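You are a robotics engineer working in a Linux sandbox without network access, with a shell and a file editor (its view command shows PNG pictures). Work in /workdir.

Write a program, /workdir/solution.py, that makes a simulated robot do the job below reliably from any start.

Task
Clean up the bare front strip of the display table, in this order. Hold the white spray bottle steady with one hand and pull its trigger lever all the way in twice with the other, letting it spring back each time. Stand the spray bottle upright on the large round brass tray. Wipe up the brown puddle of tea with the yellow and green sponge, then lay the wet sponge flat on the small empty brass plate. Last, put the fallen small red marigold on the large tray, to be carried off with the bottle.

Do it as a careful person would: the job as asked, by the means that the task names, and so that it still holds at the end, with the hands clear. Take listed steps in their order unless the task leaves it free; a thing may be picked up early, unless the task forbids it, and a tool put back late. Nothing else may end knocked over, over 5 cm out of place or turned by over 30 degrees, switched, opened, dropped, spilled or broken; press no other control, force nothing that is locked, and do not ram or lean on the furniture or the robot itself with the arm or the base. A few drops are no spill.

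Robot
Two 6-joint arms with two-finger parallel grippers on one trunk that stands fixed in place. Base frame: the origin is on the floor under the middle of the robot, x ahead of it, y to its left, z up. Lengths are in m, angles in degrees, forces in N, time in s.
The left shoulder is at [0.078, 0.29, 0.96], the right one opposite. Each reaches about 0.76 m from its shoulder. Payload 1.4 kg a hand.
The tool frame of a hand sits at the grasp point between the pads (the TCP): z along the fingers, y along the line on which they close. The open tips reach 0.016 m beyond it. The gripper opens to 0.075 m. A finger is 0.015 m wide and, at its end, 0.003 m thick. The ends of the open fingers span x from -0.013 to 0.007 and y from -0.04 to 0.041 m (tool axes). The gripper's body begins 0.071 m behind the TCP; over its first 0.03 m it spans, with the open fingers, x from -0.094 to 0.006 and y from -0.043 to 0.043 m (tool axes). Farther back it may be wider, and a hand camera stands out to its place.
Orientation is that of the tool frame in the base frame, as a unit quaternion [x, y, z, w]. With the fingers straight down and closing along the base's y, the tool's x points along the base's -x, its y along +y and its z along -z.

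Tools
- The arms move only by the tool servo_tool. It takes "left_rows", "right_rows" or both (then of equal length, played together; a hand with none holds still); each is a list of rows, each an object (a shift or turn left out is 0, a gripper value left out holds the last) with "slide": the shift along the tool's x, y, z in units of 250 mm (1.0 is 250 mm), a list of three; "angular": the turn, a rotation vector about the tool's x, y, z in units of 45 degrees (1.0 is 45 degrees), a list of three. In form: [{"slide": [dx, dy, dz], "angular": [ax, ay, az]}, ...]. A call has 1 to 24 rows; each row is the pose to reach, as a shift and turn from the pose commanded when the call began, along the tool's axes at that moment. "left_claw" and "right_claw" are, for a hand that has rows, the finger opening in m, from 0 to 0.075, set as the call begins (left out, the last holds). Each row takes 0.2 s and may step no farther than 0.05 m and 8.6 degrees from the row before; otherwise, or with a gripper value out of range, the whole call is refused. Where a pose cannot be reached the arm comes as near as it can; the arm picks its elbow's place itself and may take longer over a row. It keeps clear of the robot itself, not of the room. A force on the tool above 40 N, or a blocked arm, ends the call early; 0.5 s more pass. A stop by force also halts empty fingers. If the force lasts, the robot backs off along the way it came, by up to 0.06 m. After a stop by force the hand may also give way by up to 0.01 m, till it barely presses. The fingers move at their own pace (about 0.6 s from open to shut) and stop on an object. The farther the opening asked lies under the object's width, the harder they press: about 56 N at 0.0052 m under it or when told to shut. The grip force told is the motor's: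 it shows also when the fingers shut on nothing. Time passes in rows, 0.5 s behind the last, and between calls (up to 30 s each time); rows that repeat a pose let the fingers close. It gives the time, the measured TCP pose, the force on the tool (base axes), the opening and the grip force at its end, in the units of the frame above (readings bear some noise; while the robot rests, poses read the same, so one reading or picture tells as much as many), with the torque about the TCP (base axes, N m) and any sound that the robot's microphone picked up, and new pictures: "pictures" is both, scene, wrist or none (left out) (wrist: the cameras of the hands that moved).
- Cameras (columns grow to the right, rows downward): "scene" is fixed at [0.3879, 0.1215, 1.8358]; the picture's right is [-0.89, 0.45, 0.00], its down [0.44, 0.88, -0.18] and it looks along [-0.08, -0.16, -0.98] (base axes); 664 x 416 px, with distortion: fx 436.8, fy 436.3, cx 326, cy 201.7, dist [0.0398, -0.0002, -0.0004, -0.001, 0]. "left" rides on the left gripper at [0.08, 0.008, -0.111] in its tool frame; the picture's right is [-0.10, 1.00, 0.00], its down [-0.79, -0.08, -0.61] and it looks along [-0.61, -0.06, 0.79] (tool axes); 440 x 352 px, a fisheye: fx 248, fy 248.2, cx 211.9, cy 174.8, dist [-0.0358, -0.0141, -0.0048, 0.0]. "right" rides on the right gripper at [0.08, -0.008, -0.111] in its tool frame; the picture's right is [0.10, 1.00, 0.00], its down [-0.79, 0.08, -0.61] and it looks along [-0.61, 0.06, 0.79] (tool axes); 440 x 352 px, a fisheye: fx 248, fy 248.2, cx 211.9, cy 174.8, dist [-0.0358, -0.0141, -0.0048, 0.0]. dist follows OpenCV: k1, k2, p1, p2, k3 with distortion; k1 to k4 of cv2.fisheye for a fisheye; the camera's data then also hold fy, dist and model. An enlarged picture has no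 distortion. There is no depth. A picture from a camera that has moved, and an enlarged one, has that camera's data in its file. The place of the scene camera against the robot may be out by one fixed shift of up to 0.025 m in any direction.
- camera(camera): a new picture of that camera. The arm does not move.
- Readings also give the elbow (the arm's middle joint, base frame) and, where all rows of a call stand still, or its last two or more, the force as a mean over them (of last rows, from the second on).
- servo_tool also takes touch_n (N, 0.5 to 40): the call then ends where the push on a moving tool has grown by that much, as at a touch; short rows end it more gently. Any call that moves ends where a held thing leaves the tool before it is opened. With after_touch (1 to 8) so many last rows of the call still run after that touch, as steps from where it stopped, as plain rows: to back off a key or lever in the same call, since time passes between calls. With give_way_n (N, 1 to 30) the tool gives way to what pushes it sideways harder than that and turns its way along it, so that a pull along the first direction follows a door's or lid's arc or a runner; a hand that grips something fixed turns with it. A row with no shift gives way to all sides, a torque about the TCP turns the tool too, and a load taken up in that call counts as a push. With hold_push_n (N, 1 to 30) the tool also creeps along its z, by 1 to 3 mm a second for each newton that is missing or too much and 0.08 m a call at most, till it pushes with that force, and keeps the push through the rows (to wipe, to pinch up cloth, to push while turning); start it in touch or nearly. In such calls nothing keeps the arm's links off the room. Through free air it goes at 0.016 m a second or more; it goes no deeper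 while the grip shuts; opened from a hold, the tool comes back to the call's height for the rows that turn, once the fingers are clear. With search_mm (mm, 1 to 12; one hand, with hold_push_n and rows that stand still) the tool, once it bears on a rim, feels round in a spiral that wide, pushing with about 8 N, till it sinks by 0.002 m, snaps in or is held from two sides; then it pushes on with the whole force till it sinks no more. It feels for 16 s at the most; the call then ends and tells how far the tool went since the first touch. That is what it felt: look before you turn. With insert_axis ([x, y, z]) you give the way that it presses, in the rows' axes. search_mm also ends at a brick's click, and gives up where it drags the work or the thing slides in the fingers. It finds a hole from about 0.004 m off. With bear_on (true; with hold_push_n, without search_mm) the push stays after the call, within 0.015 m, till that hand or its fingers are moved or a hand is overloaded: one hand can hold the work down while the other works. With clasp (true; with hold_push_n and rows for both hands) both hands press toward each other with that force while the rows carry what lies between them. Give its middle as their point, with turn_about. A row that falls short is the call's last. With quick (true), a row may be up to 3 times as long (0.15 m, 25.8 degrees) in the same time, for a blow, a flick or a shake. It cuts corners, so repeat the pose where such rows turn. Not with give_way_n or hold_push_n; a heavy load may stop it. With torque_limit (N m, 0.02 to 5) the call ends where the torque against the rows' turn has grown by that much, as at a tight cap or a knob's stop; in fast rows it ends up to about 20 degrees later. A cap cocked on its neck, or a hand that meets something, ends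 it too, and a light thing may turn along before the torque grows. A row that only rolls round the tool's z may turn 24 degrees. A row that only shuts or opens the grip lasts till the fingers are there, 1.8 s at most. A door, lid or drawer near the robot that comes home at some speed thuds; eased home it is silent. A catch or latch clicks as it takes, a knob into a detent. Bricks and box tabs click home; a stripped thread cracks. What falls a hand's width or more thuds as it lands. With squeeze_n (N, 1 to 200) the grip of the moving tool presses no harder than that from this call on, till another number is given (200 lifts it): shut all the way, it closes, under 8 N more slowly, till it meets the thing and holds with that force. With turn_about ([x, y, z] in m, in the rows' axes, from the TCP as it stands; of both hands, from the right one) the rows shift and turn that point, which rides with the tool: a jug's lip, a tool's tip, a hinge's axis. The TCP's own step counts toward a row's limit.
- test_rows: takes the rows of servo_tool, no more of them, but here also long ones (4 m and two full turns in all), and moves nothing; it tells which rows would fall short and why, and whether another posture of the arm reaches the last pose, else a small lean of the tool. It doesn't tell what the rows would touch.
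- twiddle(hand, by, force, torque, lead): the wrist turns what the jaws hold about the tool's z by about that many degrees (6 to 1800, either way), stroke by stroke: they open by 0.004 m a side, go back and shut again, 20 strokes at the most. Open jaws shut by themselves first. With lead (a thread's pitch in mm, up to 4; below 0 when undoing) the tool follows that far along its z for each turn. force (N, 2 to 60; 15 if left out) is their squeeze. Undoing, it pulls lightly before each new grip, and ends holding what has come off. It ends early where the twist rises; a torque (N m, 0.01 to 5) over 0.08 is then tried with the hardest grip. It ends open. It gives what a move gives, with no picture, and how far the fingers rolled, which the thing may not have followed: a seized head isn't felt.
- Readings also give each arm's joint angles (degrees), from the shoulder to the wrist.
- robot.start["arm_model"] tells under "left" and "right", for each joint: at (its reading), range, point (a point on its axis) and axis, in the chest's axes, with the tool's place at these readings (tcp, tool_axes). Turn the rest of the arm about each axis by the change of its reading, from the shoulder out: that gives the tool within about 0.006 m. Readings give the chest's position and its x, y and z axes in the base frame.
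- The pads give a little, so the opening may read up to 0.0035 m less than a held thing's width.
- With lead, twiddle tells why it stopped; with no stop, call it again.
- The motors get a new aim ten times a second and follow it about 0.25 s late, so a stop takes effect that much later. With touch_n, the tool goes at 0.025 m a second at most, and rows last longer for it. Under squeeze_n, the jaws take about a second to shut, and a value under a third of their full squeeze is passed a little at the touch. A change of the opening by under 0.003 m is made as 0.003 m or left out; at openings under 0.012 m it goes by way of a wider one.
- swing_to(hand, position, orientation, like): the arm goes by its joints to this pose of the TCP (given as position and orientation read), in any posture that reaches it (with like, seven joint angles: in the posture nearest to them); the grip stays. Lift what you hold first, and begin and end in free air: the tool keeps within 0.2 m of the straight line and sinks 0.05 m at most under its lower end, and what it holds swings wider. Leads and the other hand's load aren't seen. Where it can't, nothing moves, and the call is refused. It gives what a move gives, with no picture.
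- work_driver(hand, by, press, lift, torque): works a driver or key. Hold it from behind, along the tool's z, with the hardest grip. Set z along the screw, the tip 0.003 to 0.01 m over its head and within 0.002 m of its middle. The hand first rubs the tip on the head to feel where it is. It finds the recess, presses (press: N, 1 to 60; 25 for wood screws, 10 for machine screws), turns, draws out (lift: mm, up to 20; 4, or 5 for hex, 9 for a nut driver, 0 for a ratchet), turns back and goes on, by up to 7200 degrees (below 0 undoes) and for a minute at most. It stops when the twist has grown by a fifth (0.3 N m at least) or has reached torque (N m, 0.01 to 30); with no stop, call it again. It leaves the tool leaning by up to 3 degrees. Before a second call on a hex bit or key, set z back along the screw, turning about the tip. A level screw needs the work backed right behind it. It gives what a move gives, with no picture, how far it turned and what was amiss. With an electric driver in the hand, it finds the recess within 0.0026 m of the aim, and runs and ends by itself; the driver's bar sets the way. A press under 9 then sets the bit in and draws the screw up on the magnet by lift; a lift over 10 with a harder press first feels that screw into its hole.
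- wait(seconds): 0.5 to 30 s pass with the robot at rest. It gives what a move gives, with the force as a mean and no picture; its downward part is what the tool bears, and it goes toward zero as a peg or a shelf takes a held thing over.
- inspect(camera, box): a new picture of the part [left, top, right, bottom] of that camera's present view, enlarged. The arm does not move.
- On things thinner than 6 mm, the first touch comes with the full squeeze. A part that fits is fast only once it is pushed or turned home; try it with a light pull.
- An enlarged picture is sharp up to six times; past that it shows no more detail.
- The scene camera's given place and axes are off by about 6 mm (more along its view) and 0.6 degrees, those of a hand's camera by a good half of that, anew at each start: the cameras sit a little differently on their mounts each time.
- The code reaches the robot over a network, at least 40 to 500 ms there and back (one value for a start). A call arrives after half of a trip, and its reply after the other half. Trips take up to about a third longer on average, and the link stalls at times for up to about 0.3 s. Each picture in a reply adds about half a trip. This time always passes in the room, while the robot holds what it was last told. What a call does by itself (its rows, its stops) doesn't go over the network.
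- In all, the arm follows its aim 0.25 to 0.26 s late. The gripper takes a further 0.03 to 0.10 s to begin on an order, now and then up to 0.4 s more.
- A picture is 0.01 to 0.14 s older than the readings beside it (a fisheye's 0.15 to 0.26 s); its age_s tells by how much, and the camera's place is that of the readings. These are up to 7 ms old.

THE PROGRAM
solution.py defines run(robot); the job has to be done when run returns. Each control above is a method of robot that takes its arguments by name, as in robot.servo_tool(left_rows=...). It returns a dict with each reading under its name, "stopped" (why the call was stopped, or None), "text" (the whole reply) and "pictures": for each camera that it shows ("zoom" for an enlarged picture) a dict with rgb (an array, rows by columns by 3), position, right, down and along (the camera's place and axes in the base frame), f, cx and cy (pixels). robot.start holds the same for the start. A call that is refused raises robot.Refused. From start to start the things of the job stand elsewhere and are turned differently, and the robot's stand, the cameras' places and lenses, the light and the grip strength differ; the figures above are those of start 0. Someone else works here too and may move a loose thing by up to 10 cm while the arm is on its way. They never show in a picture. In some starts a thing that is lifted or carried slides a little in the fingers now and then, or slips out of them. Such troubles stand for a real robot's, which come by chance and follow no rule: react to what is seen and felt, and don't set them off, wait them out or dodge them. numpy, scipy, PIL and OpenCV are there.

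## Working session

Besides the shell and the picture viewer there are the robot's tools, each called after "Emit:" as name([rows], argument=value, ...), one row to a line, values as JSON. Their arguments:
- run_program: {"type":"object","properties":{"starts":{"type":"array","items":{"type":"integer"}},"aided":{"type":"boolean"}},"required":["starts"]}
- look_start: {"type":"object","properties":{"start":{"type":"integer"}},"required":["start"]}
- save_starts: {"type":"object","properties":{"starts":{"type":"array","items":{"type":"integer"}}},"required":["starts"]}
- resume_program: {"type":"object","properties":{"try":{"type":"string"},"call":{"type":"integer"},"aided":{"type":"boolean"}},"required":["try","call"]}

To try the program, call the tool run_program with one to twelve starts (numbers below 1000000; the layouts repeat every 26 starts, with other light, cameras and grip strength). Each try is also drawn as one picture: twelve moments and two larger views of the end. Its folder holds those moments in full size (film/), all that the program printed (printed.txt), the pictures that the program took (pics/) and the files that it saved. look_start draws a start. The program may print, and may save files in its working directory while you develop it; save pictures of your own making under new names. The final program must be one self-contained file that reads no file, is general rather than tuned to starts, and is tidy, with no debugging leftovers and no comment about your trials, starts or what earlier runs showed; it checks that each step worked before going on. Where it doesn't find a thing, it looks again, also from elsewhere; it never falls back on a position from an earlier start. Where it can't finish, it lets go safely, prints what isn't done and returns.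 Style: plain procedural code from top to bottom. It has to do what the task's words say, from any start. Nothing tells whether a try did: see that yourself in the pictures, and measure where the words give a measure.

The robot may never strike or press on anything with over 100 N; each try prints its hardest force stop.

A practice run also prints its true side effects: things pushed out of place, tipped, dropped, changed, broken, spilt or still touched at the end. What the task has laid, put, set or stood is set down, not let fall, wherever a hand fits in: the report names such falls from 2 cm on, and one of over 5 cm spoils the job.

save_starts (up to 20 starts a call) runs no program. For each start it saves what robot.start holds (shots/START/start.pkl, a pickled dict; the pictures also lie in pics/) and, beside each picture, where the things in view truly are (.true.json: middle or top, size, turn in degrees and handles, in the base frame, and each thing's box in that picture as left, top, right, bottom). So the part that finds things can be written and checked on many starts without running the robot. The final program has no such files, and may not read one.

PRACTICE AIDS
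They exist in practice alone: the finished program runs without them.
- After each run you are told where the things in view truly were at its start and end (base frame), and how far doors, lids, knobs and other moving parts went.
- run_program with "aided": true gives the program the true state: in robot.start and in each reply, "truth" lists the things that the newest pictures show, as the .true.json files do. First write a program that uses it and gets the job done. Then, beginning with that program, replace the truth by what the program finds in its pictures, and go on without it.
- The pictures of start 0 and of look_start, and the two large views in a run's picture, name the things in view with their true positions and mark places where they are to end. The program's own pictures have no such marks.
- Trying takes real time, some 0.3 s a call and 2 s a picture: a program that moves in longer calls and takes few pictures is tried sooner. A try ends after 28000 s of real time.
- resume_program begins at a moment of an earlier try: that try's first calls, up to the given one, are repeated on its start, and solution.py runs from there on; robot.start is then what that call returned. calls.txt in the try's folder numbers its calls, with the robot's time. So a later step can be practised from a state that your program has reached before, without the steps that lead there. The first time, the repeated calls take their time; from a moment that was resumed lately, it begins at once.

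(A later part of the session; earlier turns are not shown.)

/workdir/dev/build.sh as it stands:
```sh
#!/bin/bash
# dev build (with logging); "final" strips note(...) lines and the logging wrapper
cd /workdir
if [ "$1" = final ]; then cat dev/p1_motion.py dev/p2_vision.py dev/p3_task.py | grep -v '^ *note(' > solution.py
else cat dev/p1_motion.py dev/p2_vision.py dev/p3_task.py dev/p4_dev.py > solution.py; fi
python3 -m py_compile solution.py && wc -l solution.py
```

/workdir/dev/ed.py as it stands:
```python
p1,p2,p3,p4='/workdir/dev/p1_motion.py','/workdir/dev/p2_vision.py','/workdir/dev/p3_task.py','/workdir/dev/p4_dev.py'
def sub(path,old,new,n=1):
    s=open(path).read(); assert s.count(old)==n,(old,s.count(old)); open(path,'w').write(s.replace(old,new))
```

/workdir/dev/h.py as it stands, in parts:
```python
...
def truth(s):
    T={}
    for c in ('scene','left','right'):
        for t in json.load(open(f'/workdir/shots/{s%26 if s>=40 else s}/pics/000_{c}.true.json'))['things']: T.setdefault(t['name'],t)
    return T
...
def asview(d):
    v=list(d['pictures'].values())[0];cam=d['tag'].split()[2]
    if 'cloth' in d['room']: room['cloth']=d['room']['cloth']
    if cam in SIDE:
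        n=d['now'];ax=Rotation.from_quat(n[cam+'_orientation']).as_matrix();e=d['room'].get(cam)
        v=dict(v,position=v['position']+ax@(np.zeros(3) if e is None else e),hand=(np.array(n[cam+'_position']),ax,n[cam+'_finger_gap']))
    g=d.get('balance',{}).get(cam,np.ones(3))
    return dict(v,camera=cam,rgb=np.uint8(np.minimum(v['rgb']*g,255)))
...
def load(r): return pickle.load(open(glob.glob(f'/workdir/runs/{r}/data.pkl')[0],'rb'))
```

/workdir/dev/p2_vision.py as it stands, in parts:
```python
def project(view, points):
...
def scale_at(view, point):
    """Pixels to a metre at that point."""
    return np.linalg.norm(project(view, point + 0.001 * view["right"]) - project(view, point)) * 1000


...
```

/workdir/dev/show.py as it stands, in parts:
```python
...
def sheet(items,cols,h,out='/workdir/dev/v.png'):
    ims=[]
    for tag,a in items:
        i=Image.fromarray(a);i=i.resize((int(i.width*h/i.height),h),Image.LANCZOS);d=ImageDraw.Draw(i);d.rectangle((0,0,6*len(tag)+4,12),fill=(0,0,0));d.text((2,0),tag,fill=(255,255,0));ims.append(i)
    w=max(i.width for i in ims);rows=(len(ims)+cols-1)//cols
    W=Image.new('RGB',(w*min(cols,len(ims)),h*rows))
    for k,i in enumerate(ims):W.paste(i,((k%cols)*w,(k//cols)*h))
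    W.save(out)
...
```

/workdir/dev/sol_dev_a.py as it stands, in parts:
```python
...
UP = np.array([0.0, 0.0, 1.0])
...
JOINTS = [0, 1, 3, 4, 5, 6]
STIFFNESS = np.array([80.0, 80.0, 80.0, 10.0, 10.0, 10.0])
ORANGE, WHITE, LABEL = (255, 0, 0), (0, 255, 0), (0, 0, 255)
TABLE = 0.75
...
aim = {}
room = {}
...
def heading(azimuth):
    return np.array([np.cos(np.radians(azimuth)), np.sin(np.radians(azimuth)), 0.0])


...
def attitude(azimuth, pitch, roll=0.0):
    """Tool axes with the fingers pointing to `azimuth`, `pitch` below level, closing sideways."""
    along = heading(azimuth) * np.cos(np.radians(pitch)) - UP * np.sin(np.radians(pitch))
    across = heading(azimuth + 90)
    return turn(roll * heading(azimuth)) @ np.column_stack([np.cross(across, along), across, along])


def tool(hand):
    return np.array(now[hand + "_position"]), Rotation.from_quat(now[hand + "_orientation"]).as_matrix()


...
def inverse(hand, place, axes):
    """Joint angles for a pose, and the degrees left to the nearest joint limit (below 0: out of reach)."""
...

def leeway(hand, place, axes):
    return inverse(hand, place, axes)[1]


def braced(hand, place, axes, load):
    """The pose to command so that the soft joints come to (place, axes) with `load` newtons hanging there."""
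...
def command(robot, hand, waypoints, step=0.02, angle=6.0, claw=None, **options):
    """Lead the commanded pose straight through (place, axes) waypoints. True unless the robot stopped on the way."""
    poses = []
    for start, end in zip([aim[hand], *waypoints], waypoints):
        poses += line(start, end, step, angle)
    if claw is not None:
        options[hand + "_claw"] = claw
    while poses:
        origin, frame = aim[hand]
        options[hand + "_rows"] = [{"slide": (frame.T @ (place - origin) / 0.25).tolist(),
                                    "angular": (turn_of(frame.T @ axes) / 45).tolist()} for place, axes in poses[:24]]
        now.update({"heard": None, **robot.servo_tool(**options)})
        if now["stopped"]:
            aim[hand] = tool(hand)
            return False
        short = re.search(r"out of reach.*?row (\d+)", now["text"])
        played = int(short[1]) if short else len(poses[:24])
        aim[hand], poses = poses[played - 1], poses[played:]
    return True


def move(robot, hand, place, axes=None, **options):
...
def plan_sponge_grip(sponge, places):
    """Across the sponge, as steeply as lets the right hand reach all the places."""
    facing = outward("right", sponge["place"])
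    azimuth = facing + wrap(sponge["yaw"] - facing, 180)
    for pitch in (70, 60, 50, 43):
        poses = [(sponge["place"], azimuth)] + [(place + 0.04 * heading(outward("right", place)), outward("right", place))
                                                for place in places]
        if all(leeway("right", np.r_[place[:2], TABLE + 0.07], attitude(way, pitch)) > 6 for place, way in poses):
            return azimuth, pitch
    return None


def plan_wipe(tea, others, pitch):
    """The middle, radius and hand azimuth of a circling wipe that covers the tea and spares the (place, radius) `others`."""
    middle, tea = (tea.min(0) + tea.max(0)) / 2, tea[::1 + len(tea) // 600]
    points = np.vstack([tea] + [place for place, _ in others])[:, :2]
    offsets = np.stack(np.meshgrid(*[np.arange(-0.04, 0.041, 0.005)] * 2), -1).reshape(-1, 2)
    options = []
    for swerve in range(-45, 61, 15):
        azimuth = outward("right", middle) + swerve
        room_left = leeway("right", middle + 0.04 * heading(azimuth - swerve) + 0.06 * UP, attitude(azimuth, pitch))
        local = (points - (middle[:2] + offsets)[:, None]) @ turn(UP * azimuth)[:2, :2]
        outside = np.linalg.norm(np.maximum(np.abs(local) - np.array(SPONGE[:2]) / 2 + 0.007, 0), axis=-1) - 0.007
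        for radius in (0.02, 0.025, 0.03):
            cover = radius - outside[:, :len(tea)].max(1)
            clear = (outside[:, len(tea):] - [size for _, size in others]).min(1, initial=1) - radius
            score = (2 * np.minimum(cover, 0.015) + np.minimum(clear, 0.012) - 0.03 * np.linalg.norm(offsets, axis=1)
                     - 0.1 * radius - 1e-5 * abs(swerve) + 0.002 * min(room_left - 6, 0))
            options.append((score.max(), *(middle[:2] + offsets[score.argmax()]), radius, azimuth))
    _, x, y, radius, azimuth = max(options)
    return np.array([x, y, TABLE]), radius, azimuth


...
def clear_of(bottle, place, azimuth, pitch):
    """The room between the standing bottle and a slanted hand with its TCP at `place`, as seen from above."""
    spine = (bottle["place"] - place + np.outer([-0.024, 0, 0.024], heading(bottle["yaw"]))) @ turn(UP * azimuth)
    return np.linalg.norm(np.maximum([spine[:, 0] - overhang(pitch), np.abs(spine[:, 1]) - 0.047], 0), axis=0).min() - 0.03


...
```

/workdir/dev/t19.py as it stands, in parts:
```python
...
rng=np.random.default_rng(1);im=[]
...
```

View /workdir/dev/v.png

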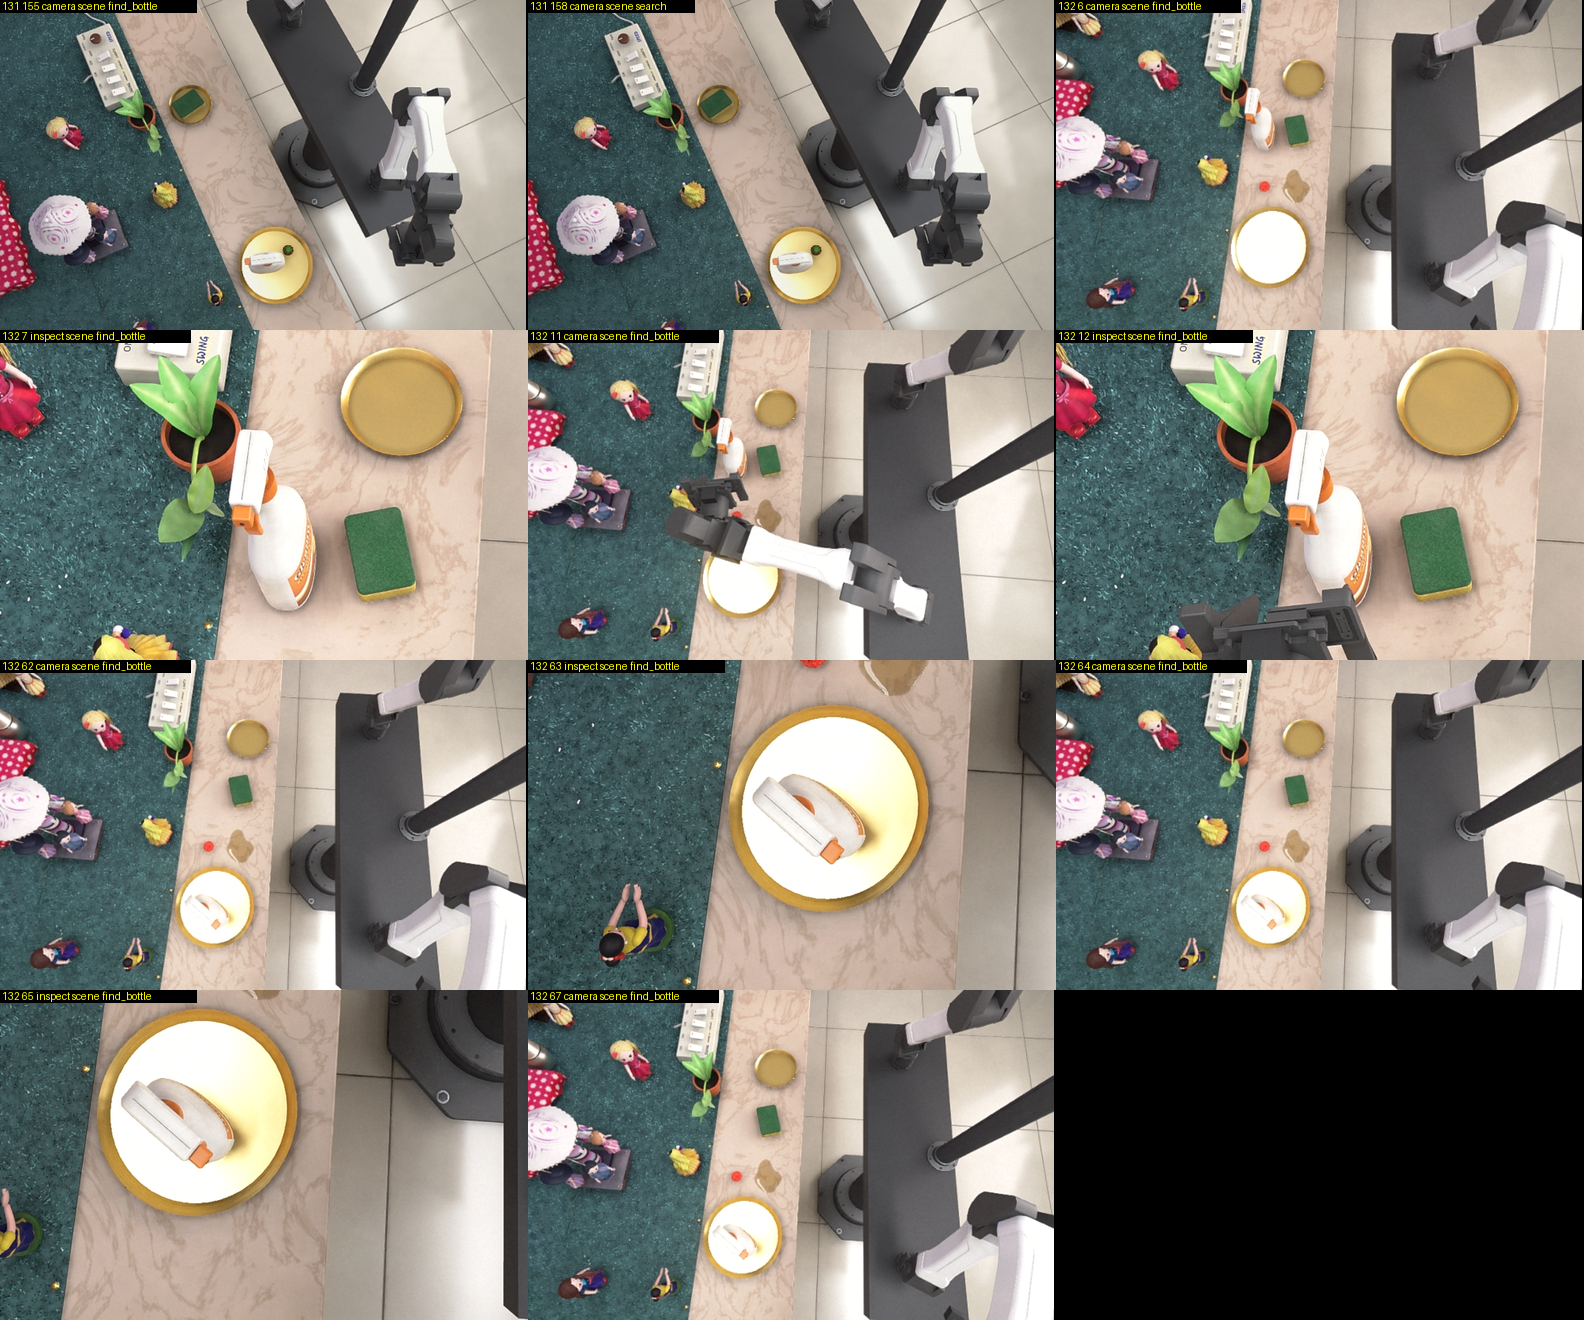

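```bash
cd /workdir && python3 - <<'EOF'
exec(open('/workdir/dev/h.py').read())
D=load('024_start131')
items=[]
for d in D:
    n=int(d['tag'].split()[0])
    if n in (156,159):
        v=asview(d); p=project(v,np.array([0.388,0.359,0.766])).astype(int); h=int(0.04*scale_at(v,np.array([0.388,0.359,0.766])))
        im=v['rgb'][max(0,p[1]-h):p[1]+h,max(0,p[0]-h):p[0]+h]
        items.append((d['tag'],im))
sheet(items,2,250)
EOF
```

```text
(no output)
```

View /workdir/dev/v.png

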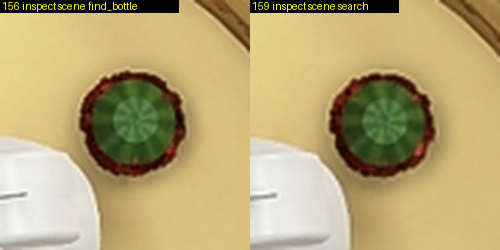

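```bash
cd /workdir && python3 - <<'EOF'
exec(open('/workdir/dev/ed.py').read())
sub(p1,'''def leeway(hand, place, axes):
    return inverse(hand, place, axes)[1]
''','''def leeway(hand, place, axes):
    """Degrees left to a joint limit, or millimetres between the hand's camera and the chest if that is less."""
    ahead, _, above = place + axes @ CAMERA - CHEST_EDGE
    return min(inverse(hand, place, axes)[1], 1000 * max(ahead, above))
''')
sub(p1,'''STIFFNESS =''','''CAMERA = np.array([0.08, 0.0, -0.111])
CHEST_EDGE = np.array([0.21, 0.0, 0.885])
STIFFNESS =''')
sub(p1,'''        aim[hand], poses = poses[played - 1], poses[played:]
''','''        aim[hand], poses = poses[played - 1], poses[played:]
        if short and not poses:
            aim[hand] = tool(hand)
''')
sub(p3,'''    for pitch in (70, 60, 50, 43):''','''    for pitch in (70, 80, 90, 60, 50, 43):''')
sub(p3,'''        if all(leeway("right", np.r_[place[:2], TABLE + 0.07], attitude(way, pitch)) > 6 for place, way in poses):''',
'''        if all(leeway("right", np.r_[place[:2], TABLE + height], attitude(way, pitch)) > 6
               for place, way in poses for height in (0.02, 0.07)):''')
sub(p3,'''        room_left = leeway("right", middle + 0.04 * heading(azimuth - swerve) + 0.06 * UP, attitude(azimuth, pitch))
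''','''        room_left = min(leeway("right", middle + extreme, attitude(azimuth, pitch))
                        for extreme in (0.04 * heading(azimuth - swerve) + 0.06 * UP, np.array([-0.03, 0, 0.01])))
''')
EOF
dev/build.sh; cat dev/t19.py; timeout 500 python3 dev/t19.py | tail -20
```

```text
1368 solution.py
# marigold routes over random bottle offsets
exec(open('/workdir/dev/h.py').read()+open('/workdir/dev/p3_task.py').read())
def note(*a): pass
S=pickle.load(open('/workdir/shots/0/start.pkl','rb'));now.update(S)
rng=np.random.default_rng(1);im=[]
for s in range(24):
    T=truth(s);tray=np.array(T['large brass tray']['centre']);m=np.array(T['red marigold']['centre'])
    az=outward('left',tray)-30
    b=dict(place=tray+np.r_[rng.normal(0,.012),rng.uniform(-.035,.02),.2],yaw=az+180*(s%2))
    g=plan_marigold_grip(m,tray,b)
    now['left_position']=m+[0,0,.04];now['left_orientation']=Rotation.from_matrix(attitude(*g)).as_quat()
    t=time.time();st=plan_marigold_route(tray,b,g[1]);t=time.time()-t
    print(s,np.int32((b['place']-tray)[:2]*1000),'grip',round(g[0]),g[1],st and (len(st),np.int32((st[-1][0]-tray)[:2]*1000),st[-1][1],round(clear_of(b,*st[-1],g[1]),3),round(min(p[0] for p,_ in st)-tray[0],3)),round(t,2))Traceback (most recent call last):
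  File "/workdir/dev/t19.py", line 10, in <module>
    g=plan_marigold_grip(m,tray,b)
  File "<string>", line 519, in plan_marigold_grip
KeyError: 'cloth'
```

```bash
cd /workdir && python3 - <<'EOF'
s=open('dev/t19.py').read()
s=s.replace("for s in range(24):\n    T=truth(s);","for s in range(78):\n    T=truth(s%26);room['cloth']=T['large brass tray']['centre'][0]+.14;")
s=s.replace("rng.normal(0,.012),rng.uniform(-.035,.02)","rng.normal(0.005,.014),rng.uniform(-.035,.02)")
s=s.replace("    print(s,","    if not st or clear_of(b,*st[-1],g[1])<.02 or len(st)>2 or t>2: print(s,np.round(tray[:2],2),")
open('dev/t19.py','w').write(s)
EOF
timeout 550 python3 dev/t19.py | tail -50
```

```text
3 [0.42 0.31] [ -2 -12] grip -28 50 (2, array([-37, -65], dtype=int32), 60, np.float64(0.007), np.float64(-0.068)) 0.05
4 [0.46 0.23] [ 10 -33] grip -9 50 (4, array([-65,  38], dtype=int32), -30, np.float64(0.021), np.float64(-0.118)) 0.1
5 [0.46 0.35] [ 5 -5] grip -27 50 (2, array([-25, -71], dtype=int32), 70, np.float64(0.015), np.float64(-0.047)) 0.05
7 [0.49 0.35] [ -1 -10] grip -19 50 (2, array([-25, -71], dtype=int32), 70, np.float64(0.008), np.float64(-0.047)) 0.06
8 [0.47 0.26] [  5 -12] grip -25 50 (2, array([-48, -58], dtype=int32), 50, np.float64(0.011), np.float64(-0.087)) 0.05
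9 [0.51 0.3 ] [ -5 -20] grip -7 50 (6, array([25, 71], dtype=int32), -30, np.float64(0.019), np.float64(-0.129)) 0.07
10 [0.44 0.25] [  5 -19] grip -33 50 (5, array([-48,  58], dtype=int32), -50, np.float64(0.015), np.float64(-0.118)) 0.07
12 [0.43 0.26] [-32   4] grip -33 50 (2, array([ 74, -13], dtype=int32), 80, np.float64(0.011), np.float64(0.064)) 0.12
13 [0.44 0.31] [  2 -19] grip -23 50 (5, array([-48,  58], dtype=int32), -50, np.float64(0.014), np.float64(-0.121)) 0.07
15 [0.4  0.35] [  3 -28] grip 3 45 (4, array([-66,  11], dtype=int32), -60, np.float64(0.005), np.float64(-0.105)) 2.59
19 [0.44 0.34] [-18 -31] grip -27 50 (6, array([52, 43], dtype=int32), -50, np.float64(0.015), np.float64(-0.141)) 0.58
21 [0.46 0.26] [ -4 -20] grip -2 50 (6, array([48, 58], dtype=int32), -40, np.float64(0.017), np.float64(-0.128)) 0.06
22 [0.46 0.37] [-8 -6] grip -24 50 (2, array([-25, -71], dtype=int32), 70, np.float64(0.01), np.float64(-0.047)) 0.05
27 [0.44 0.39] [ -2 -30] grip -25 50 (5, array([-58,  48], dtype=int32), -40, np.float64(0.016), np.float64(-0.125)) 0.29
29 [0.42 0.31] [ 4 -9] grip -28 50 (2, array([-37, -65], dtype=int32), 60, np.float64(0.013), np.float64(-0.068)) 0.05
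30 [0.46 0.23] [  0 -34] grip -9 50 (5, array([-65,  38], dtype=int32), -50, np.float64(0.018), np.float64(-0.122)) 0.1
32 [0.42 0.3 ] [-10 -19] grip -11 50 (5, array([-48,  58], dtype=int32), -60, np.float64(0.009), np.float64(-0.134)) 0.32
33 [0.49 0.35] [-1  0] grip -19 50 (2, array([-25, -71], dtype=int32), 70, np.float64(0.018), np.float64(-0.047)) 0.06
35 [0.51 0.3 ] [ 8 -8] grip -7 50 (2, array([-37, -65], dtype=int32), 60, np.float64(0.017), np.float64(-0.068)) 0.05
36 [0.44 0.25] [  0 -11] grip -33 50 (2, array([-48, -58], dtype=int32), 50, np.float64(0.01), np.float64(-0.087)) 0.05
37 [0.49 0.35] [ 15 -33] grip -20 50 (4, array([-74,  13], dtype=int32), -30, np.float64(0.021), np.float64(-0.127)) 0.14
40 [0.43 0.2 ] [ -1 -21] grip -12 50 (5, array([-37,  65], dtype=int32), -60, np.float64(0.015), np.float64(-0.124)) 0.06
41 [0.4  0.35] [  7 -23] grip 3 45 (2, array([-25, -71], dtype=int32), 70, np.float64(0.01), np.float64(-0.047)) 0.91
42 [0.48 0.29] [-11 -31] grip -26 50 (6, array([13, 74], dtype=int32), -20, np.float64(0.027), np.float64(-0.135)) 0.1
43 [0.39 0.28] [ 14 -25] grip -30 50 (4, array([-71,  25], dtype=int32), -60, np.float64(0.01), np.float64(-0.101)) 0.99
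44 [0.49 0.21] [  4 -17] grip -9 50 (5, array([-48,  58], dtype=int32), -60, np.float64(0.013), np.float64(-0.118)) 0.06
45 [0.44 0.34] [ 11 -25] grip -27 50 (5, array([-71,  25], dtype=int32), -40, np.float64(0.017), np.float64(-0.117)) 0.15
46 [0.49 0.27] [  8 -34] grip -26 50 (5, array([-71,  25], dtype=int32), -40, np.float64(0.02), np.float64(-0.117)) 0.11
47 [0.46 0.26] [  1 -11] grip -2 50 (2, array([-48, -58], dtype=int32), 50, np.float64(0.01), np.float64(-0.087)) 0.05
48 [0.46 0.37] [-26   0] grip -24 50 (2, array([-25, -71], dtype=int32), 70, np.float64(0.01), np.float64(-0.047)) 0.05
52 [0.44 0.25] [ 14 -16] grip -34 50 (2, array([-48, -58], dtype=int32), 50, np.float64(0.016), np.float64(-0.087)) 0.05
53 [0.44 0.39] [ 10 -24] grip -25 50 (5, array([-58,  33], dtype=int32), -50, np.float64(0.013), np.float64(-0.113)) 0.17
54 [0.51 0.26] [-16 -21] grip -14 50 (6, array([34, 58], dtype=int32), -40, np.float64(0.016), np.float64(-0.139)) 0.14
55 [0.42 0.31] [  3 -30] grip -28 50 (5, array([-45,  38], dtype=int32), -60, np.float64(0.008), np.float64(-0.12)) 1.0
57 [0.46 0.35] [ 16 -27] grip -27 50 (4, array([-74,  13], dtype=int32), -30, np.float64(0.02), np.float64(-0.127)) 0.16
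58 [0.42 0.3 ] [  5 -11] grip -21 50 (2, array([-37, -65], dtype=int32), 60, np.float64(0.012), np.float64(-0.068)) 0.05
59 [0.49 0.35] [11 -9] grip -19 50 (2, array([-37, -65], dtype=int32), 60, np.float64(0.014), np.float64(-0.068)) 0.05
61 [0.51 0.3 ] [-16 -14] grip -7 50 (6, array([38, 65], dtype=int32), -40, np.float64(0.016), np.float64(-0.139)) 0.09
62 [0.44 0.25] [ 13 -14] grip -33 50 (2, array([-48, -58], dtype=int32), 50, np.float64(0.016), np.float64(-0.087)) 0.05
63 [0.49 0.35] [ -9 -23] grip -20 50 (6, array([13, 74], dtype=int32), -20, np.float64(0.022), np.float64(-0.132)) 0.07
64 [0.43 0.26] [ 13 -17] grip -33 50 (2, array([-48, -58], dtype=int32), 50, np.float64(0.013), np.float64(-0.087)) 0.05
65 [0.44 0.31] [-2 -3] grip -23 50 (2, array([-37, -65], dtype=int32), 60, np.float64(0.015), np.float64(-0.068)) 0.05
69 [0.39 0.28] [-8 -7] grip -30 50 (2, array([-37, -65], dtype=int32), 60, np.float64(0.008), np.float64(-0.068)) 0.05
70 [0.49 0.21] [-10  -8] grip -9 50 (2, array([-48, -58], dtype=int32), 50, np.float64(0.006), np.float64(-0.087)) 0.06
71 [0.44 0.34] [ 25 -27] grip -27 50 (5, array([-51,  29], dtype=int32), -40, np.float64(0.017), np.float64(-0.098)) 0.63
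74 [0.46 0.37] [ 10 -26] grip -24 50 (5, array([-65,  37], dtype=int32), -30, np.float64(0.019), np.float64(-0.118)) 0.11
75 [0.43 0.33] [-11 -12] grip 3 45 (2, array([-25, -71], dtype=int32), 70, np.float64(0.011), np.float64(-0.047)) 0.05
77 [0.48 0.25] [ -7 -13] grip -30 50 (6, array([38, 65], dtype=int32), -40, np.float64(0.013), np.float64(-0.131)) 0.07
```

Emit:
run_program(starts=[131,139,140,141,142,143,144,145,146,147], aided=true)

```text
start 131: the program ran to its end; ended at 208 s after 172 calls; force stops 0; side effects: none; picture: runs/026_start131/film.png
truly, at the start (base frame, m): spray bottle middle [0.516, -0.032, 0.885], turned 122.0 degrees; spray bottle trigger middle [0.536, -0.063, 0.975], turned to -0.0 degrees (shut 0.0, open 20.0); large brass tray middle [0.445, 0.386, 0.76], turned -81.0 degrees; sponge middle [0.38, -0.042, 0.766]; empty brass plate middle [0.477, -0.212, 0.758], turned 128.0 degrees; red marigold middle [0.513, 0.09, 0.762], turned -176.0 degrees; small potted plant middle [0.647, -0.163, 0.825], turned -90.0 degrees; swing switch middle [0.674, -0.335, 0.802], turned to -0.0 degrees (shut 0.0, open 24.0); umbrella switch middle [0.674, -0.382, 0.802], turned to -0.0 degrees (shut 0.0, open 24.0); carousel switch middle [0.674, -0.429, 0.802], turned to -0.0 degrees (shut 0.0, open 24.0); lights switch middle [0.676, -0.476, 0.802], turned to 24.0 degrees (shut 0.0, open 24.0); speed dial middle [0.675, -0.543, 0.813], turned to 60.0 degrees (shut 0.0, open 120.0); clay dancer figurine middle [0.641, 0.387, 0.823], turned 2.0 degrees; yellow sari doll middle [0.666, 0.051, 0.841], turned 90.0 degrees
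truly, at the end (base frame, m): spray bottle middle [0.478, 0.37, 0.889], turned 162.0 degrees; large brass tray middle [0.445, 0.386, 0.76], turned -81.0 degrees; sponge middle [0.481, -0.21, 0.77]; empty brass plate middle [0.477, -0.212, 0.758], turned 128.0 degrees; red marigold middle [0.377, 0.345, 0.766], turned -125.0 degrees
truly, parts that move: spray bottle trigger turns from 0 (shut) to 20 (open) degrees: -0 at the start, -0 to 20 on the way, -0 at the end; swing switch turns from 0 (shut) to 24 (open) degrees: -0 at the start, -0 to -0 on the way, -0 at the end; umbrella switch turns from 0 (shut) to 24 (open) degrees: -0 at the start, -0 to -0 on the way, -0 at the end; carousel switch turns from 0 (shut) to 24 (open) degrees: -0 at the start, -0 to -0 on the way, -0 at the end; lights switch turns from 0 (shut) to 24 (open) degrees: 24 at the start, 24 to 24 on the way, 24 at the end; speed dial turns from 0 (shut) to 120 (open) degrees: 60 at the start, 60 to 60 on the way, 60 at the end; canopy tassel turns from -60 (shut) to 60 (open) degrees: 0 at the start, 0 to 0 on the way, 0 at the end; blue-frocked doll rider turns from -70 (shut) to 70 (open) degrees: -0 at the start, -0 to -0 on the way, -0 at the end
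The whole job is done.

start 139: the program ran to its end; ended at 236 s after 195 calls; force stops 0; side effects: none; picture: runs/026_start139/film.png
truly, at the start (base frame, m): spray bottle middle [0.625, -0.103, 0.885], turned 27.0 degrees; spray bottle trigger middle [0.592, -0.12, 0.975], turned to -0.0 degrees (shut 0.0, open 20.0); large brass tray middle [0.507, 0.299, 0.76], turned 114.0 degrees; sponge middle [0.47, -0.1, 0.766]; empty brass plate middle [0.584, -0.272, 0.758], turned 13.0 degrees; red marigold middle [0.628, 0.009, 0.762], turned 48.0 degrees
truly, at the end (base frame, m): spray bottle middle [0.514, 0.322, 0.889], turned -30.0 degrees; large brass tray middle [0.509, 0.298, 0.76], turned 115.0 degrees; sponge middle [0.586, -0.274, 0.77]; empty brass plate middle [0.584, -0.272, 0.758], turned 13.0 degrees; red marigold middle [0.478, 0.227, 0.766], turned 131.0 degrees
truly, parts that move: spray bottle trigger turns from 0 (shut) to 20 (open) degrees: -0 at the start, -0 to 20 on the way, -0 at the end; swing switch turns from 0 (shut) to 24 (open) degrees: -0 at the start, -0 to -0 on the way, -0 at the end; umbrella switch turns from 0 (shut) to 24 (open) degrees: -0 at the start, -0 to -0 on the way, -0 at the end; carousel switch turns from 0 (shut) to 24 (open) degrees: -0 at the start, -0 to -0 on the way, -0 at the end; canopy tassel turns from -60 (shut) to 60 (open) degrees: 0 at the start, 0 to 0 on the way, 0 at the end; canopy tassel turns from -60 (shut) to 60 (open) degrees: 0 at the start, 0 to 0 on the way, 0 at the end; rose-frocked doll rider turns from -70 (shut) to 70 (open) degrees: -0 at the start, -0 to -0 on the way, -0 at the end; canopy tassel turns from -60 (shut) to 60 (open) degrees: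 0 at the start, 0 to 0 on the way, 0 at the end
The whole job is done.

start 140: the program ran to its end; ended at 259 s after 199 calls; force stops 0; side effects: none; picture: runs/026_start140/film.png
truly, at the start (base frame, m): spray bottle middle [0.545, -0.089, 0.885], turned -102.0 degrees; spray bottle trigger middle [0.552, -0.053, 0.975], turned to -0.0 degrees (shut 0.0, open 20.0); large brass tray middle [0.441, 0.253, 0.76], turned -80.0 degrees; sponge middle [0.409, -0.141, 0.766]; empty brass plate middle [0.376, -0.321, 0.758], turned -46.0 degrees; red marigold middle [0.507, 0.014, 0.762], turned 130.0 degrees
truly, at the end (base frame, m): spray bottle middle [0.454, 0.261, 0.889], turned 143.0 degrees; spray bottle trigger middle [0.484, 0.238, 0.979], turned to -0.0 degrees (shut 0.0, open 20.0); large brass tray middle [0.445, 0.252, 0.76], turned -78.0 degrees; sponge middle [0.379, -0.321, 0.77]; empty brass plate middle [0.376, -0.321, 0.758], turned -46.0 degrees; red marigold middle [0.393, 0.19, 0.766], turned -147.0 degrees
truly, parts that move: spray bottle trigger turns from 0 (shut) to 20 (open) degrees: -0 at the start, -0 to 20 on the way, -0 at the end; swing switch turns from 0 (shut) to 24 (open) degrees: -0 at the start, -0 to -0 on the way, -0 at the end; umbrella switch turns from 0 (shut) to 24 (open) degrees: -0 at the start, -0 to -0 on the way, -0 at the end; carousel switch turns from 0 (shut) to 24 (open) degrees: -0 at the start, -0 to -0 on the way, -0 at the end; rose-frocked doll rider turns from -70 (shut) to 70 (open) degrees: -0 at the start, -0 to -0 on the way, -0 at the end; lights switch turns from 0 (shut) to 24 (open) degrees: 24 at the start, 24 to 24 on the way, 24 at the end; blonde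 doll's left arm turns from 0 (shut) to 130 (open) degrees: 6 at the start, 6 to 6 on the way, 6 at the end; blonde doll's right arm turns from 0 (shut) to 130 (open) degrees: 61.5 at the start, 61.5 to 61.5 on the way, 61.5 at the end
The whole job is done.

start 141: the program ran to its end; ended at 276 s after 171 calls; force stops 6, the hardest at 40 N; side effects: sponge was laid on the spill, not wiped over it; picture: runs/026_start141/film.png
truly, at the start (base frame, m): spray bottle middle [0.583, -0.057, 0.885], turned -178.0 degrees; spray bottle trigger middle [0.62, -0.055, 0.975], turned to -0.0 degrees (shut 0.0, open 20.0); large brass tray middle [0.494, 0.349, 0.76], turned -172.0 degrees; sponge middle [0.455, -0.109, 0.766]; empty brass plate middle [0.478, -0.334, 0.758], turned 114.0 degrees; red marigold middle [0.537, 0.125, 0.762], turned 38.0 degrees
truly, at the end (base frame, m): spray bottle middle [0.583, -0.057, 0.885], turned -178.0 degrees; spray bottle trigger middle [0.62, -0.055, 0.975], turned to -0.0 degrees (shut 0.0, open 20.0); large brass tray middle [0.494, 0.349, 0.76], turned -172.0 degrees; sponge middle [0.455, -0.109, 0.766]; empty brass plate middle [0.478, -0.334, 0.758], turned 114.0 degrees; red marigold middle [0.537, 0.125, 0.762], turned 38.0 degrees
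truly, parts that move: spray bottle trigger turns from 0 (shut) to 20 (open) degrees: -0 at the start, -0 to -0 on the way, -0 at the end; canopy tassel turns from -60 (shut) to 60 (open) degrees: 0 at the start, 0 to 0 on the way, 0 at the end; canopy tassel turns from -60 (shut) to 60 (open) degrees: 0 at the start, 0 to 0 on the way, 0 at the end; rose-frocked doll rider turns from -70 (shut) to 70 (open) degrees: -0 at the start, -0 to -0 on the way, -0 at the end; swing switch turns from 0 (shut) to 24 (open) degrees: -0 at the start, -0 to -0 on the way, -0 at the end; blue-frocked doll rider turns from -70 (shut) to 70 (open) degrees: -0 at the start, -0 to -0 on the way, -0 at the end; canopy tassel turns from -60 (shut) to 60 (open) degrees: 0 at the start, 0 to 0 on the way, 0 at the end; umbrella ride canopy turns from 0 (shut) to 360 (open) degrees: -0 at the start, -0 to -0 on the way, -0 at the end
Not done: pulling the trigger twice; standing the bottle on the tray; wiping up the tea; laying the sponge on the plate; putting the marigold on the tray

start 142: the program ran to its end; ended at 244 s after 168 calls; force stops 0; side effects: none; picture: runs/026_start142/film.png
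truly, at the start (base frame, m): spray bottle middle [0.481, -0.093, 0.885], turned -176.0 degrees; spray bottle trigger middle [0.518, -0.091, 0.975], turned to -0.0 degrees (shut 0.0, open 20.0); large brass tray middle [0.433, 0.261, 0.76], turned 146.0 degrees; sponge middle [0.353, -0.135, 0.766]; empty brass plate middle [0.447, -0.311, 0.758], turned -132.0 degrees; red marigold middle [0.499, 0.018, 0.762], turned -162.0 degrees; yellow sari doll middle [0.645, 0.001, 0.841], turned 90.0 degrees
truly, at the end (base frame, m): spray bottle middle [0.433, 0.294, 0.889], turned 144.0 degrees; spray bottle trigger middle [0.462, 0.272, 0.979], turned to -0.0 degrees (shut 0.0, open 20.0); large brass tray middle [0.433, 0.261, 0.76], turned 146.0 degrees; sponge middle [0.45, -0.313, 0.77]; empty brass plate middle [0.447, -0.311, 0.758], turned -132.0 degrees; red marigold middle [0.414, 0.192, 0.766], turned -68.0 degrees
truly, parts that move: spray bottle trigger turns from 0 (shut) to 20 (open) degrees: -0 at the start, -0 to 20 on the way, -0 at the end; canopy tassel turns from -60 (shut) to 60 (open) degrees: 0 at the start, 0 to 0 on the way, 0 at the end; swing switch turns from 0 (shut) to 24 (open) degrees: -0 at the start, -0 to -0 on the way, -0 at the end; canopy tassel turns from -60 (shut) to 60 (open) degrees: 0 at the start, 0 to 0 on the way, 0 at the end; canopy tassel turns from -60 (shut) to 60 (open) degrees: 0 at the start, 0 to 0 on the way, 0 at the end; rose-frocked doll rider turns from -70 (shut) to 70 (open) degrees: -0 at the start, -0 to -0 on the way, -0 at the end; blue-frocked doll rider turns from -70 (shut) to 70 (open) degrees: -0 at the start, -0 to -0 on the way, -0 at the end; canopy tassel turns from -60 (shut) to 60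 (open) degrees: 0 at the start, 0 to 0 on the way, 0 at the end
The whole job is done.

start 143: the program ran to its end; ended at 230 s after 174 calls; force stops 0; side effects: none; picture: runs/026_start143/film.png
truly, at the start (base frame, m): spray bottle middle [0.491, -0.118, 0.885], turned 100.0 degrees; spray bottle trigger middle [0.498, -0.154, 0.975], turned to -0.0 degrees (shut 0.0, open 20.0); large brass tray middle [0.44, 0.307, 0.76], turned 150.0 degrees; sponge middle [0.343, -0.12, 0.766]; empty brass plate middle [0.384, -0.275, 0.758], turned 85.0 degrees; red marigold middle [0.547, -0.017, 0.762], turned -142.0 degrees
truly, at the end (base frame, m): spray bottle middle [0.443, 0.297, 0.889], turned 150.0 degrees; spray bottle trigger middle [0.474, 0.278, 0.979], turned to -0.0 degrees (shut 0.0, open 20.0); large brass tray middle [0.44, 0.307, 0.76], turned 150.0 degrees; sponge middle [0.391, -0.273, 0.77]; empty brass plate middle [0.384, -0.275, 0.758], turned 85.0 degrees; red marigold middle [0.401, 0.239, 0.766], turned -56.0 degrees
truly, parts that move: spray bottle trigger turns from 0 (shut) to 20 (open) degrees: -0 at the start, -0 to 20 on the way, -0 at the end; rose-frocked doll rider turns from -70 (shut) to 70 (open) degrees: -0 at the start, -0 to -0 on the way, -0 at the end; blue-frocked doll rider turns from -70 (shut) to 70 (open) degrees: -0 at the start, -0 to -0 on the way, -0 at the end; umbrella ride canopy turns from 0 (shut) to 360 (open) degrees: -0 at the start, -0 to -0 on the way, -0 at the end; canopy tassel turns from -60 (shut) to 60 (open) degrees: 0 at the start, 0 to 0 on the way, 0 at the end; canopy tassel turns from -60 (shut) to 60 (open) degrees: 0 at the start, 0 to 0 on the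 way, 0 at the end; swing switch turns from 0 (shut) to 24 (open) degrees: -0 at the start, -0 to -0 on the way, -0 at the end; canopy tassel turns from -60 (shut) to 60 (open) degrees: 0 at the start, 0 to 0 on the way, 0 at the end
The whole job is done.

start 144: the program ran to its end; ended at 297 s after 193 calls; force stops 0; side effects: none; picture: runs/026_start144/film.png
truly, at the start (base frame, m): spray bottle middle [0.527, -0.079, 0.885], turned 78.0 degrees; spray bottle trigger middle [0.52, -0.114, 0.975], turned to -0.0 degrees (shut 0.0, open 20.0); large brass tray middle [0.433, 0.204, 0.76], turned 90.0 degrees; sponge middle [0.405, -0.093, 0.766]; empty brass plate middle [0.441, -0.314, 0.758], turned 148.0 degrees; red marigold middle [0.485, 0.038, 0.762], turned -52.0 degrees; small potted plant middle [0.638, -0.214, 0.825], turned -90.0 degrees; yellow sari doll middle [0.657, 0.001, 0.841], turned 90.0 degrees
truly, at the end (base frame, m): spray bottle middle [0.426, 0.19, 0.889], turned 137.0 degrees; spray bottle trigger middle [0.453, 0.165, 0.979], turned to -0.0 degrees (shut 0.0, open 20.0); large brass tray middle [0.435, 0.206, 0.76], turned 89.0 degrees; sponge middle [0.441, -0.314, 0.77]; empty brass plate middle [0.441, -0.314, 0.758], turned 148.0 degrees; red marigold middle [0.475, 0.275, 0.766], turned -90.0 degrees
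truly, parts that move: spray bottle trigger turns from 0 (shut) to 20 (open) degrees: -0 at the start, -0 to 20 on the way, -0 at the end; umbrella ride canopy turns from 0 (shut) to 360 (open) degrees: -0 at the start, -0 to -0 on the way, -0 at the end; purple-frocked doll's left arm turns from 0 (shut) to 130 (open) degrees: 8 at the start, 8 to 8 on the way, 8 at the end; canopy tassel turns from -60 (shut) to 60 (open) degrees: 0 at the start, 0 to 0 on the way, 0 at the end; canopy tassel turns from -60 (shut) to 60 (open) degrees: 0 at the start, 0 to 0 on the way, 0 at the end; rose-frocked doll rider turns from -70 (shut) to 70 (open) degrees: -0 at the start, -0 to -0 on the way, -0 at the end; canopy tassel turns from -60 (shut) to 60 (open) degrees: 0 at the start, 0 to 0 on the way, 0 at the end; floral-frocked doll rider turns from -70 (shut) to 70 (open) degrees: -0 at the start, -0 to -0 on the way, -0 at the end
The whole job is done.

start 145: the program ran to its end; ended at 266 s after 186 calls; force stops 0; side effects: none; picture: runs/026_start145/film.png
truly, at the start (base frame, m): spray bottle middle [0.481, -0.067, 0.885], turned 163.0 degrees; spray bottle trigger middle [0.516, -0.078, 0.975], turned to -0.0 degrees (shut 0.0, open 20.0); large brass tray middle [0.404, 0.353, 0.76], turned 74.0 degrees; sponge middle [0.355, -0.055, 0.766]; empty brass plate middle [0.469, -0.267, 0.758], turned -22.0 degrees; red marigold middle [0.538, 0.06, 0.762], turned 41.0 degrees; carousel switch middle [0.674, -0.429, 0.802], turned to -0.0 degrees (shut 0.0, open 24.0); yellow sari doll middle [0.662, 0.051, 0.841], turned 90.0 degrees; umbrella switch middle [0.674, -0.382, 0.802], turned to -0.0 degrees (shut 0.0, open 24.0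); lights switch middle [0.676, -0.476, 0.802], turned to 24.0 degrees (shut 0.0, open 24.0)
truly, at the end (base frame, m): spray bottle middle [0.415, 0.349, 0.889], turned 156.0 degrees; spray bottle trigger middle [0.449, 0.334, 0.979], turned to -0.0 degrees (shut 0.0, open 20.0); large brass tray middle [0.404, 0.353, 0.76], turned 74.0 degrees; sponge middle [0.469, -0.267, 0.77]; empty brass plate middle [0.469, -0.267, 0.758], turned -22.0 degrees; red marigold middle [0.381, 0.277, 0.766], turned 133.0 degrees
truly, parts that move: spray bottle trigger turns from 0 (shut) to 20 (open) degrees: -0 at the start, -0 to 20 on the way, -0 at the end; carousel switch turns from 0 (shut) to 24 (open) degrees: -0 at the start, -0 to -0 on the way, -0 at the end; umbrella switch turns from 0 (shut) to 24 (open) degrees: -0 at the start, -0 to -0 on the way, -0 at the end; lights switch turns from 0 (shut) to 24 (open) degrees: 24 at the start, 24 to 24 on the way, 24 at the end; swing switch turns from 0 (shut) to 24 (open) degrees: -0 at the start, -0 to -0 on the way, -0 at the end; canopy tassel turns from -60 (shut) to 60 (open) degrees: 0 at the start, 0 to 0 on the way, 0 at the end; canopy tassel turns from -60 (shut) to 60 (open) degrees: 0 at the start, 0 to 0 on the way, 0 at the end; canopy tassel turns from -60 (shut) to 60 (open) degrees: 0 at the start, 0 to 0 on the way, 0 at the end
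The whole job is done.

start 146: the program ran to its end; ended at 225 s after 191 calls; force stops 0; side effects: none; picture: runs/026_start146/film.png
truly, at the start (base frame, m): spray bottle middle [0.556, -0.072, 0.885], turned -64.0 degrees; spray bottle trigger middle [0.54, -0.039, 0.975], turned to -0.0 degrees (shut 0.0, open 20.0); large brass tray middle [0.484, 0.291, 0.76], turned -79.0 degrees; sponge middle [0.438, -0.114, 0.766]; empty brass plate middle [0.453, -0.252, 0.758], turned 176.0 degrees; red marigold middle [0.574, 0.05, 0.762], turned -124.0 degrees
truly, at the end (base frame, m): spray bottle middle [0.487, 0.317, 0.889], turned -30.0 degrees; spray bottle trigger middle [0.456, 0.335, 0.979], turned to -0.0 degrees (shut 0.0, open 20.0); large brass tray middle [0.484, 0.291, 0.76], turned -79.0 degrees; sponge middle [0.46, -0.249, 0.77]; empty brass plate middle [0.453, -0.252, 0.758], turned 176.0 degrees; red marigold middle [0.46, 0.237, 0.766], turned -39.0 degrees
truly, parts that move: spray bottle trigger turns from 0 (shut) to 20 (open) degrees: -0 at the start, -0 to 20 on the way, -0 at the end; blue-frocked doll rider turns from -70 (shut) to 70 (open) degrees: -0 at the start, -0 to -0 on the way, -0 at the end; rose-frocked doll rider turns from -70 (shut) to 70 (open) degrees: -0 at the start, -0 to -0 on the way, -0 at the end; umbrella ride canopy turns from 0 (shut) to 360 (open) degrees: -0 at the start, -0 to -0 on the way, -0 at the end; canopy tassel turns from -60 (shut) to 60 (open) degrees: 0 at the start, 0 to 0 on the way, 0 at the end; swing switch turns from 0 (shut) to 24 (open) degrees: -0 at the start, -0 to -0 on the way, -0 at the end; blonde doll's right arm turns from 0 (shut) to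 130 (open) degrees: 61.5 at the start, 61.5 to 61.5 on the way, 61.5 at the end; umbrella switch turns from 0 (shut) to 24 (open) degrees: -0 at the start, -0 to -0 on the way, -0 at the end
The whole job is done.

start 147: the program ran to its end; ended at 238 s after 158 calls; force stops 0; side effects: none; picture: runs/026_start147/film.png
truly, at the start (base frame, m): spray bottle middle [0.529, -0.022, 0.885], turned -5.0 degrees; spray bottle trigger middle [0.492, -0.019, 0.975], turned to -0.0 degrees (shut 0.0, open 20.0); large brass tray middle [0.393, 0.281, 0.76], turned -8.0 degrees; sponge middle [0.349, -0.099, 0.766]; empty brass plate middle [0.441, -0.254, 0.758], turned -170.0 degrees; red marigold middle [0.479, 0.06, 0.762], turned -166.0 degrees; yellow sari doll middle [0.66, 0.001, 0.841], turned 90.0 degrees
truly, at the end (base frame, m): spray bottle middle [0.398, 0.299, 0.889], turned -30.0 degrees; spray bottle trigger middle [0.366, 0.318, 0.979], turned to -0.0 degrees (shut 0.0, open 20.0); large brass tray middle [0.393, 0.281, 0.76], turned -9.0 degrees; sponge middle [0.445, -0.255, 0.77]; empty brass plate middle [0.441, -0.254, 0.758], turned -170.0 degrees; red marigold middle [0.368, 0.201, 0.766], turned -76.0 degrees
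truly, parts that move: spray bottle trigger turns from 0 (shut) to 20 (open) degrees: -0 at the start, -0 to 20 on the way, -0 at the end; canopy tassel turns from -60 (shut) to 60 (open) degrees: 0 at the start, 0 to 0 on the way, 0 at the end; canopy tassel turns from -60 (shut) to 60 (open) degrees: 0 at the start, 0 to 0 on the way, 0 at the end; rose-frocked doll rider turns from -70 (shut) to 70 (open) degrees: -0 at the start, -0 to -0 on the way, -0 at the end; blue-frocked doll rider turns from -70 (shut) to 70 (open) degrees: -0 at the start, -0 to -0 on the way, -0 at the end; umbrella ride canopy turns from 0 (shut) to 360 (open) degrees: -0 at the start, -0 to -0 on the way, -0 at the end; canopy tassel turns from -60 (shut) to 60 (open) degrees: -0 at the start, -0 to -0 on the way, -0 at the end; black-hatted doll rider turns from -70 (shut) to 70 (open) degrees: 0 at the start, 0 to 0 on the way, 0 at the end
The whole job is done.
```

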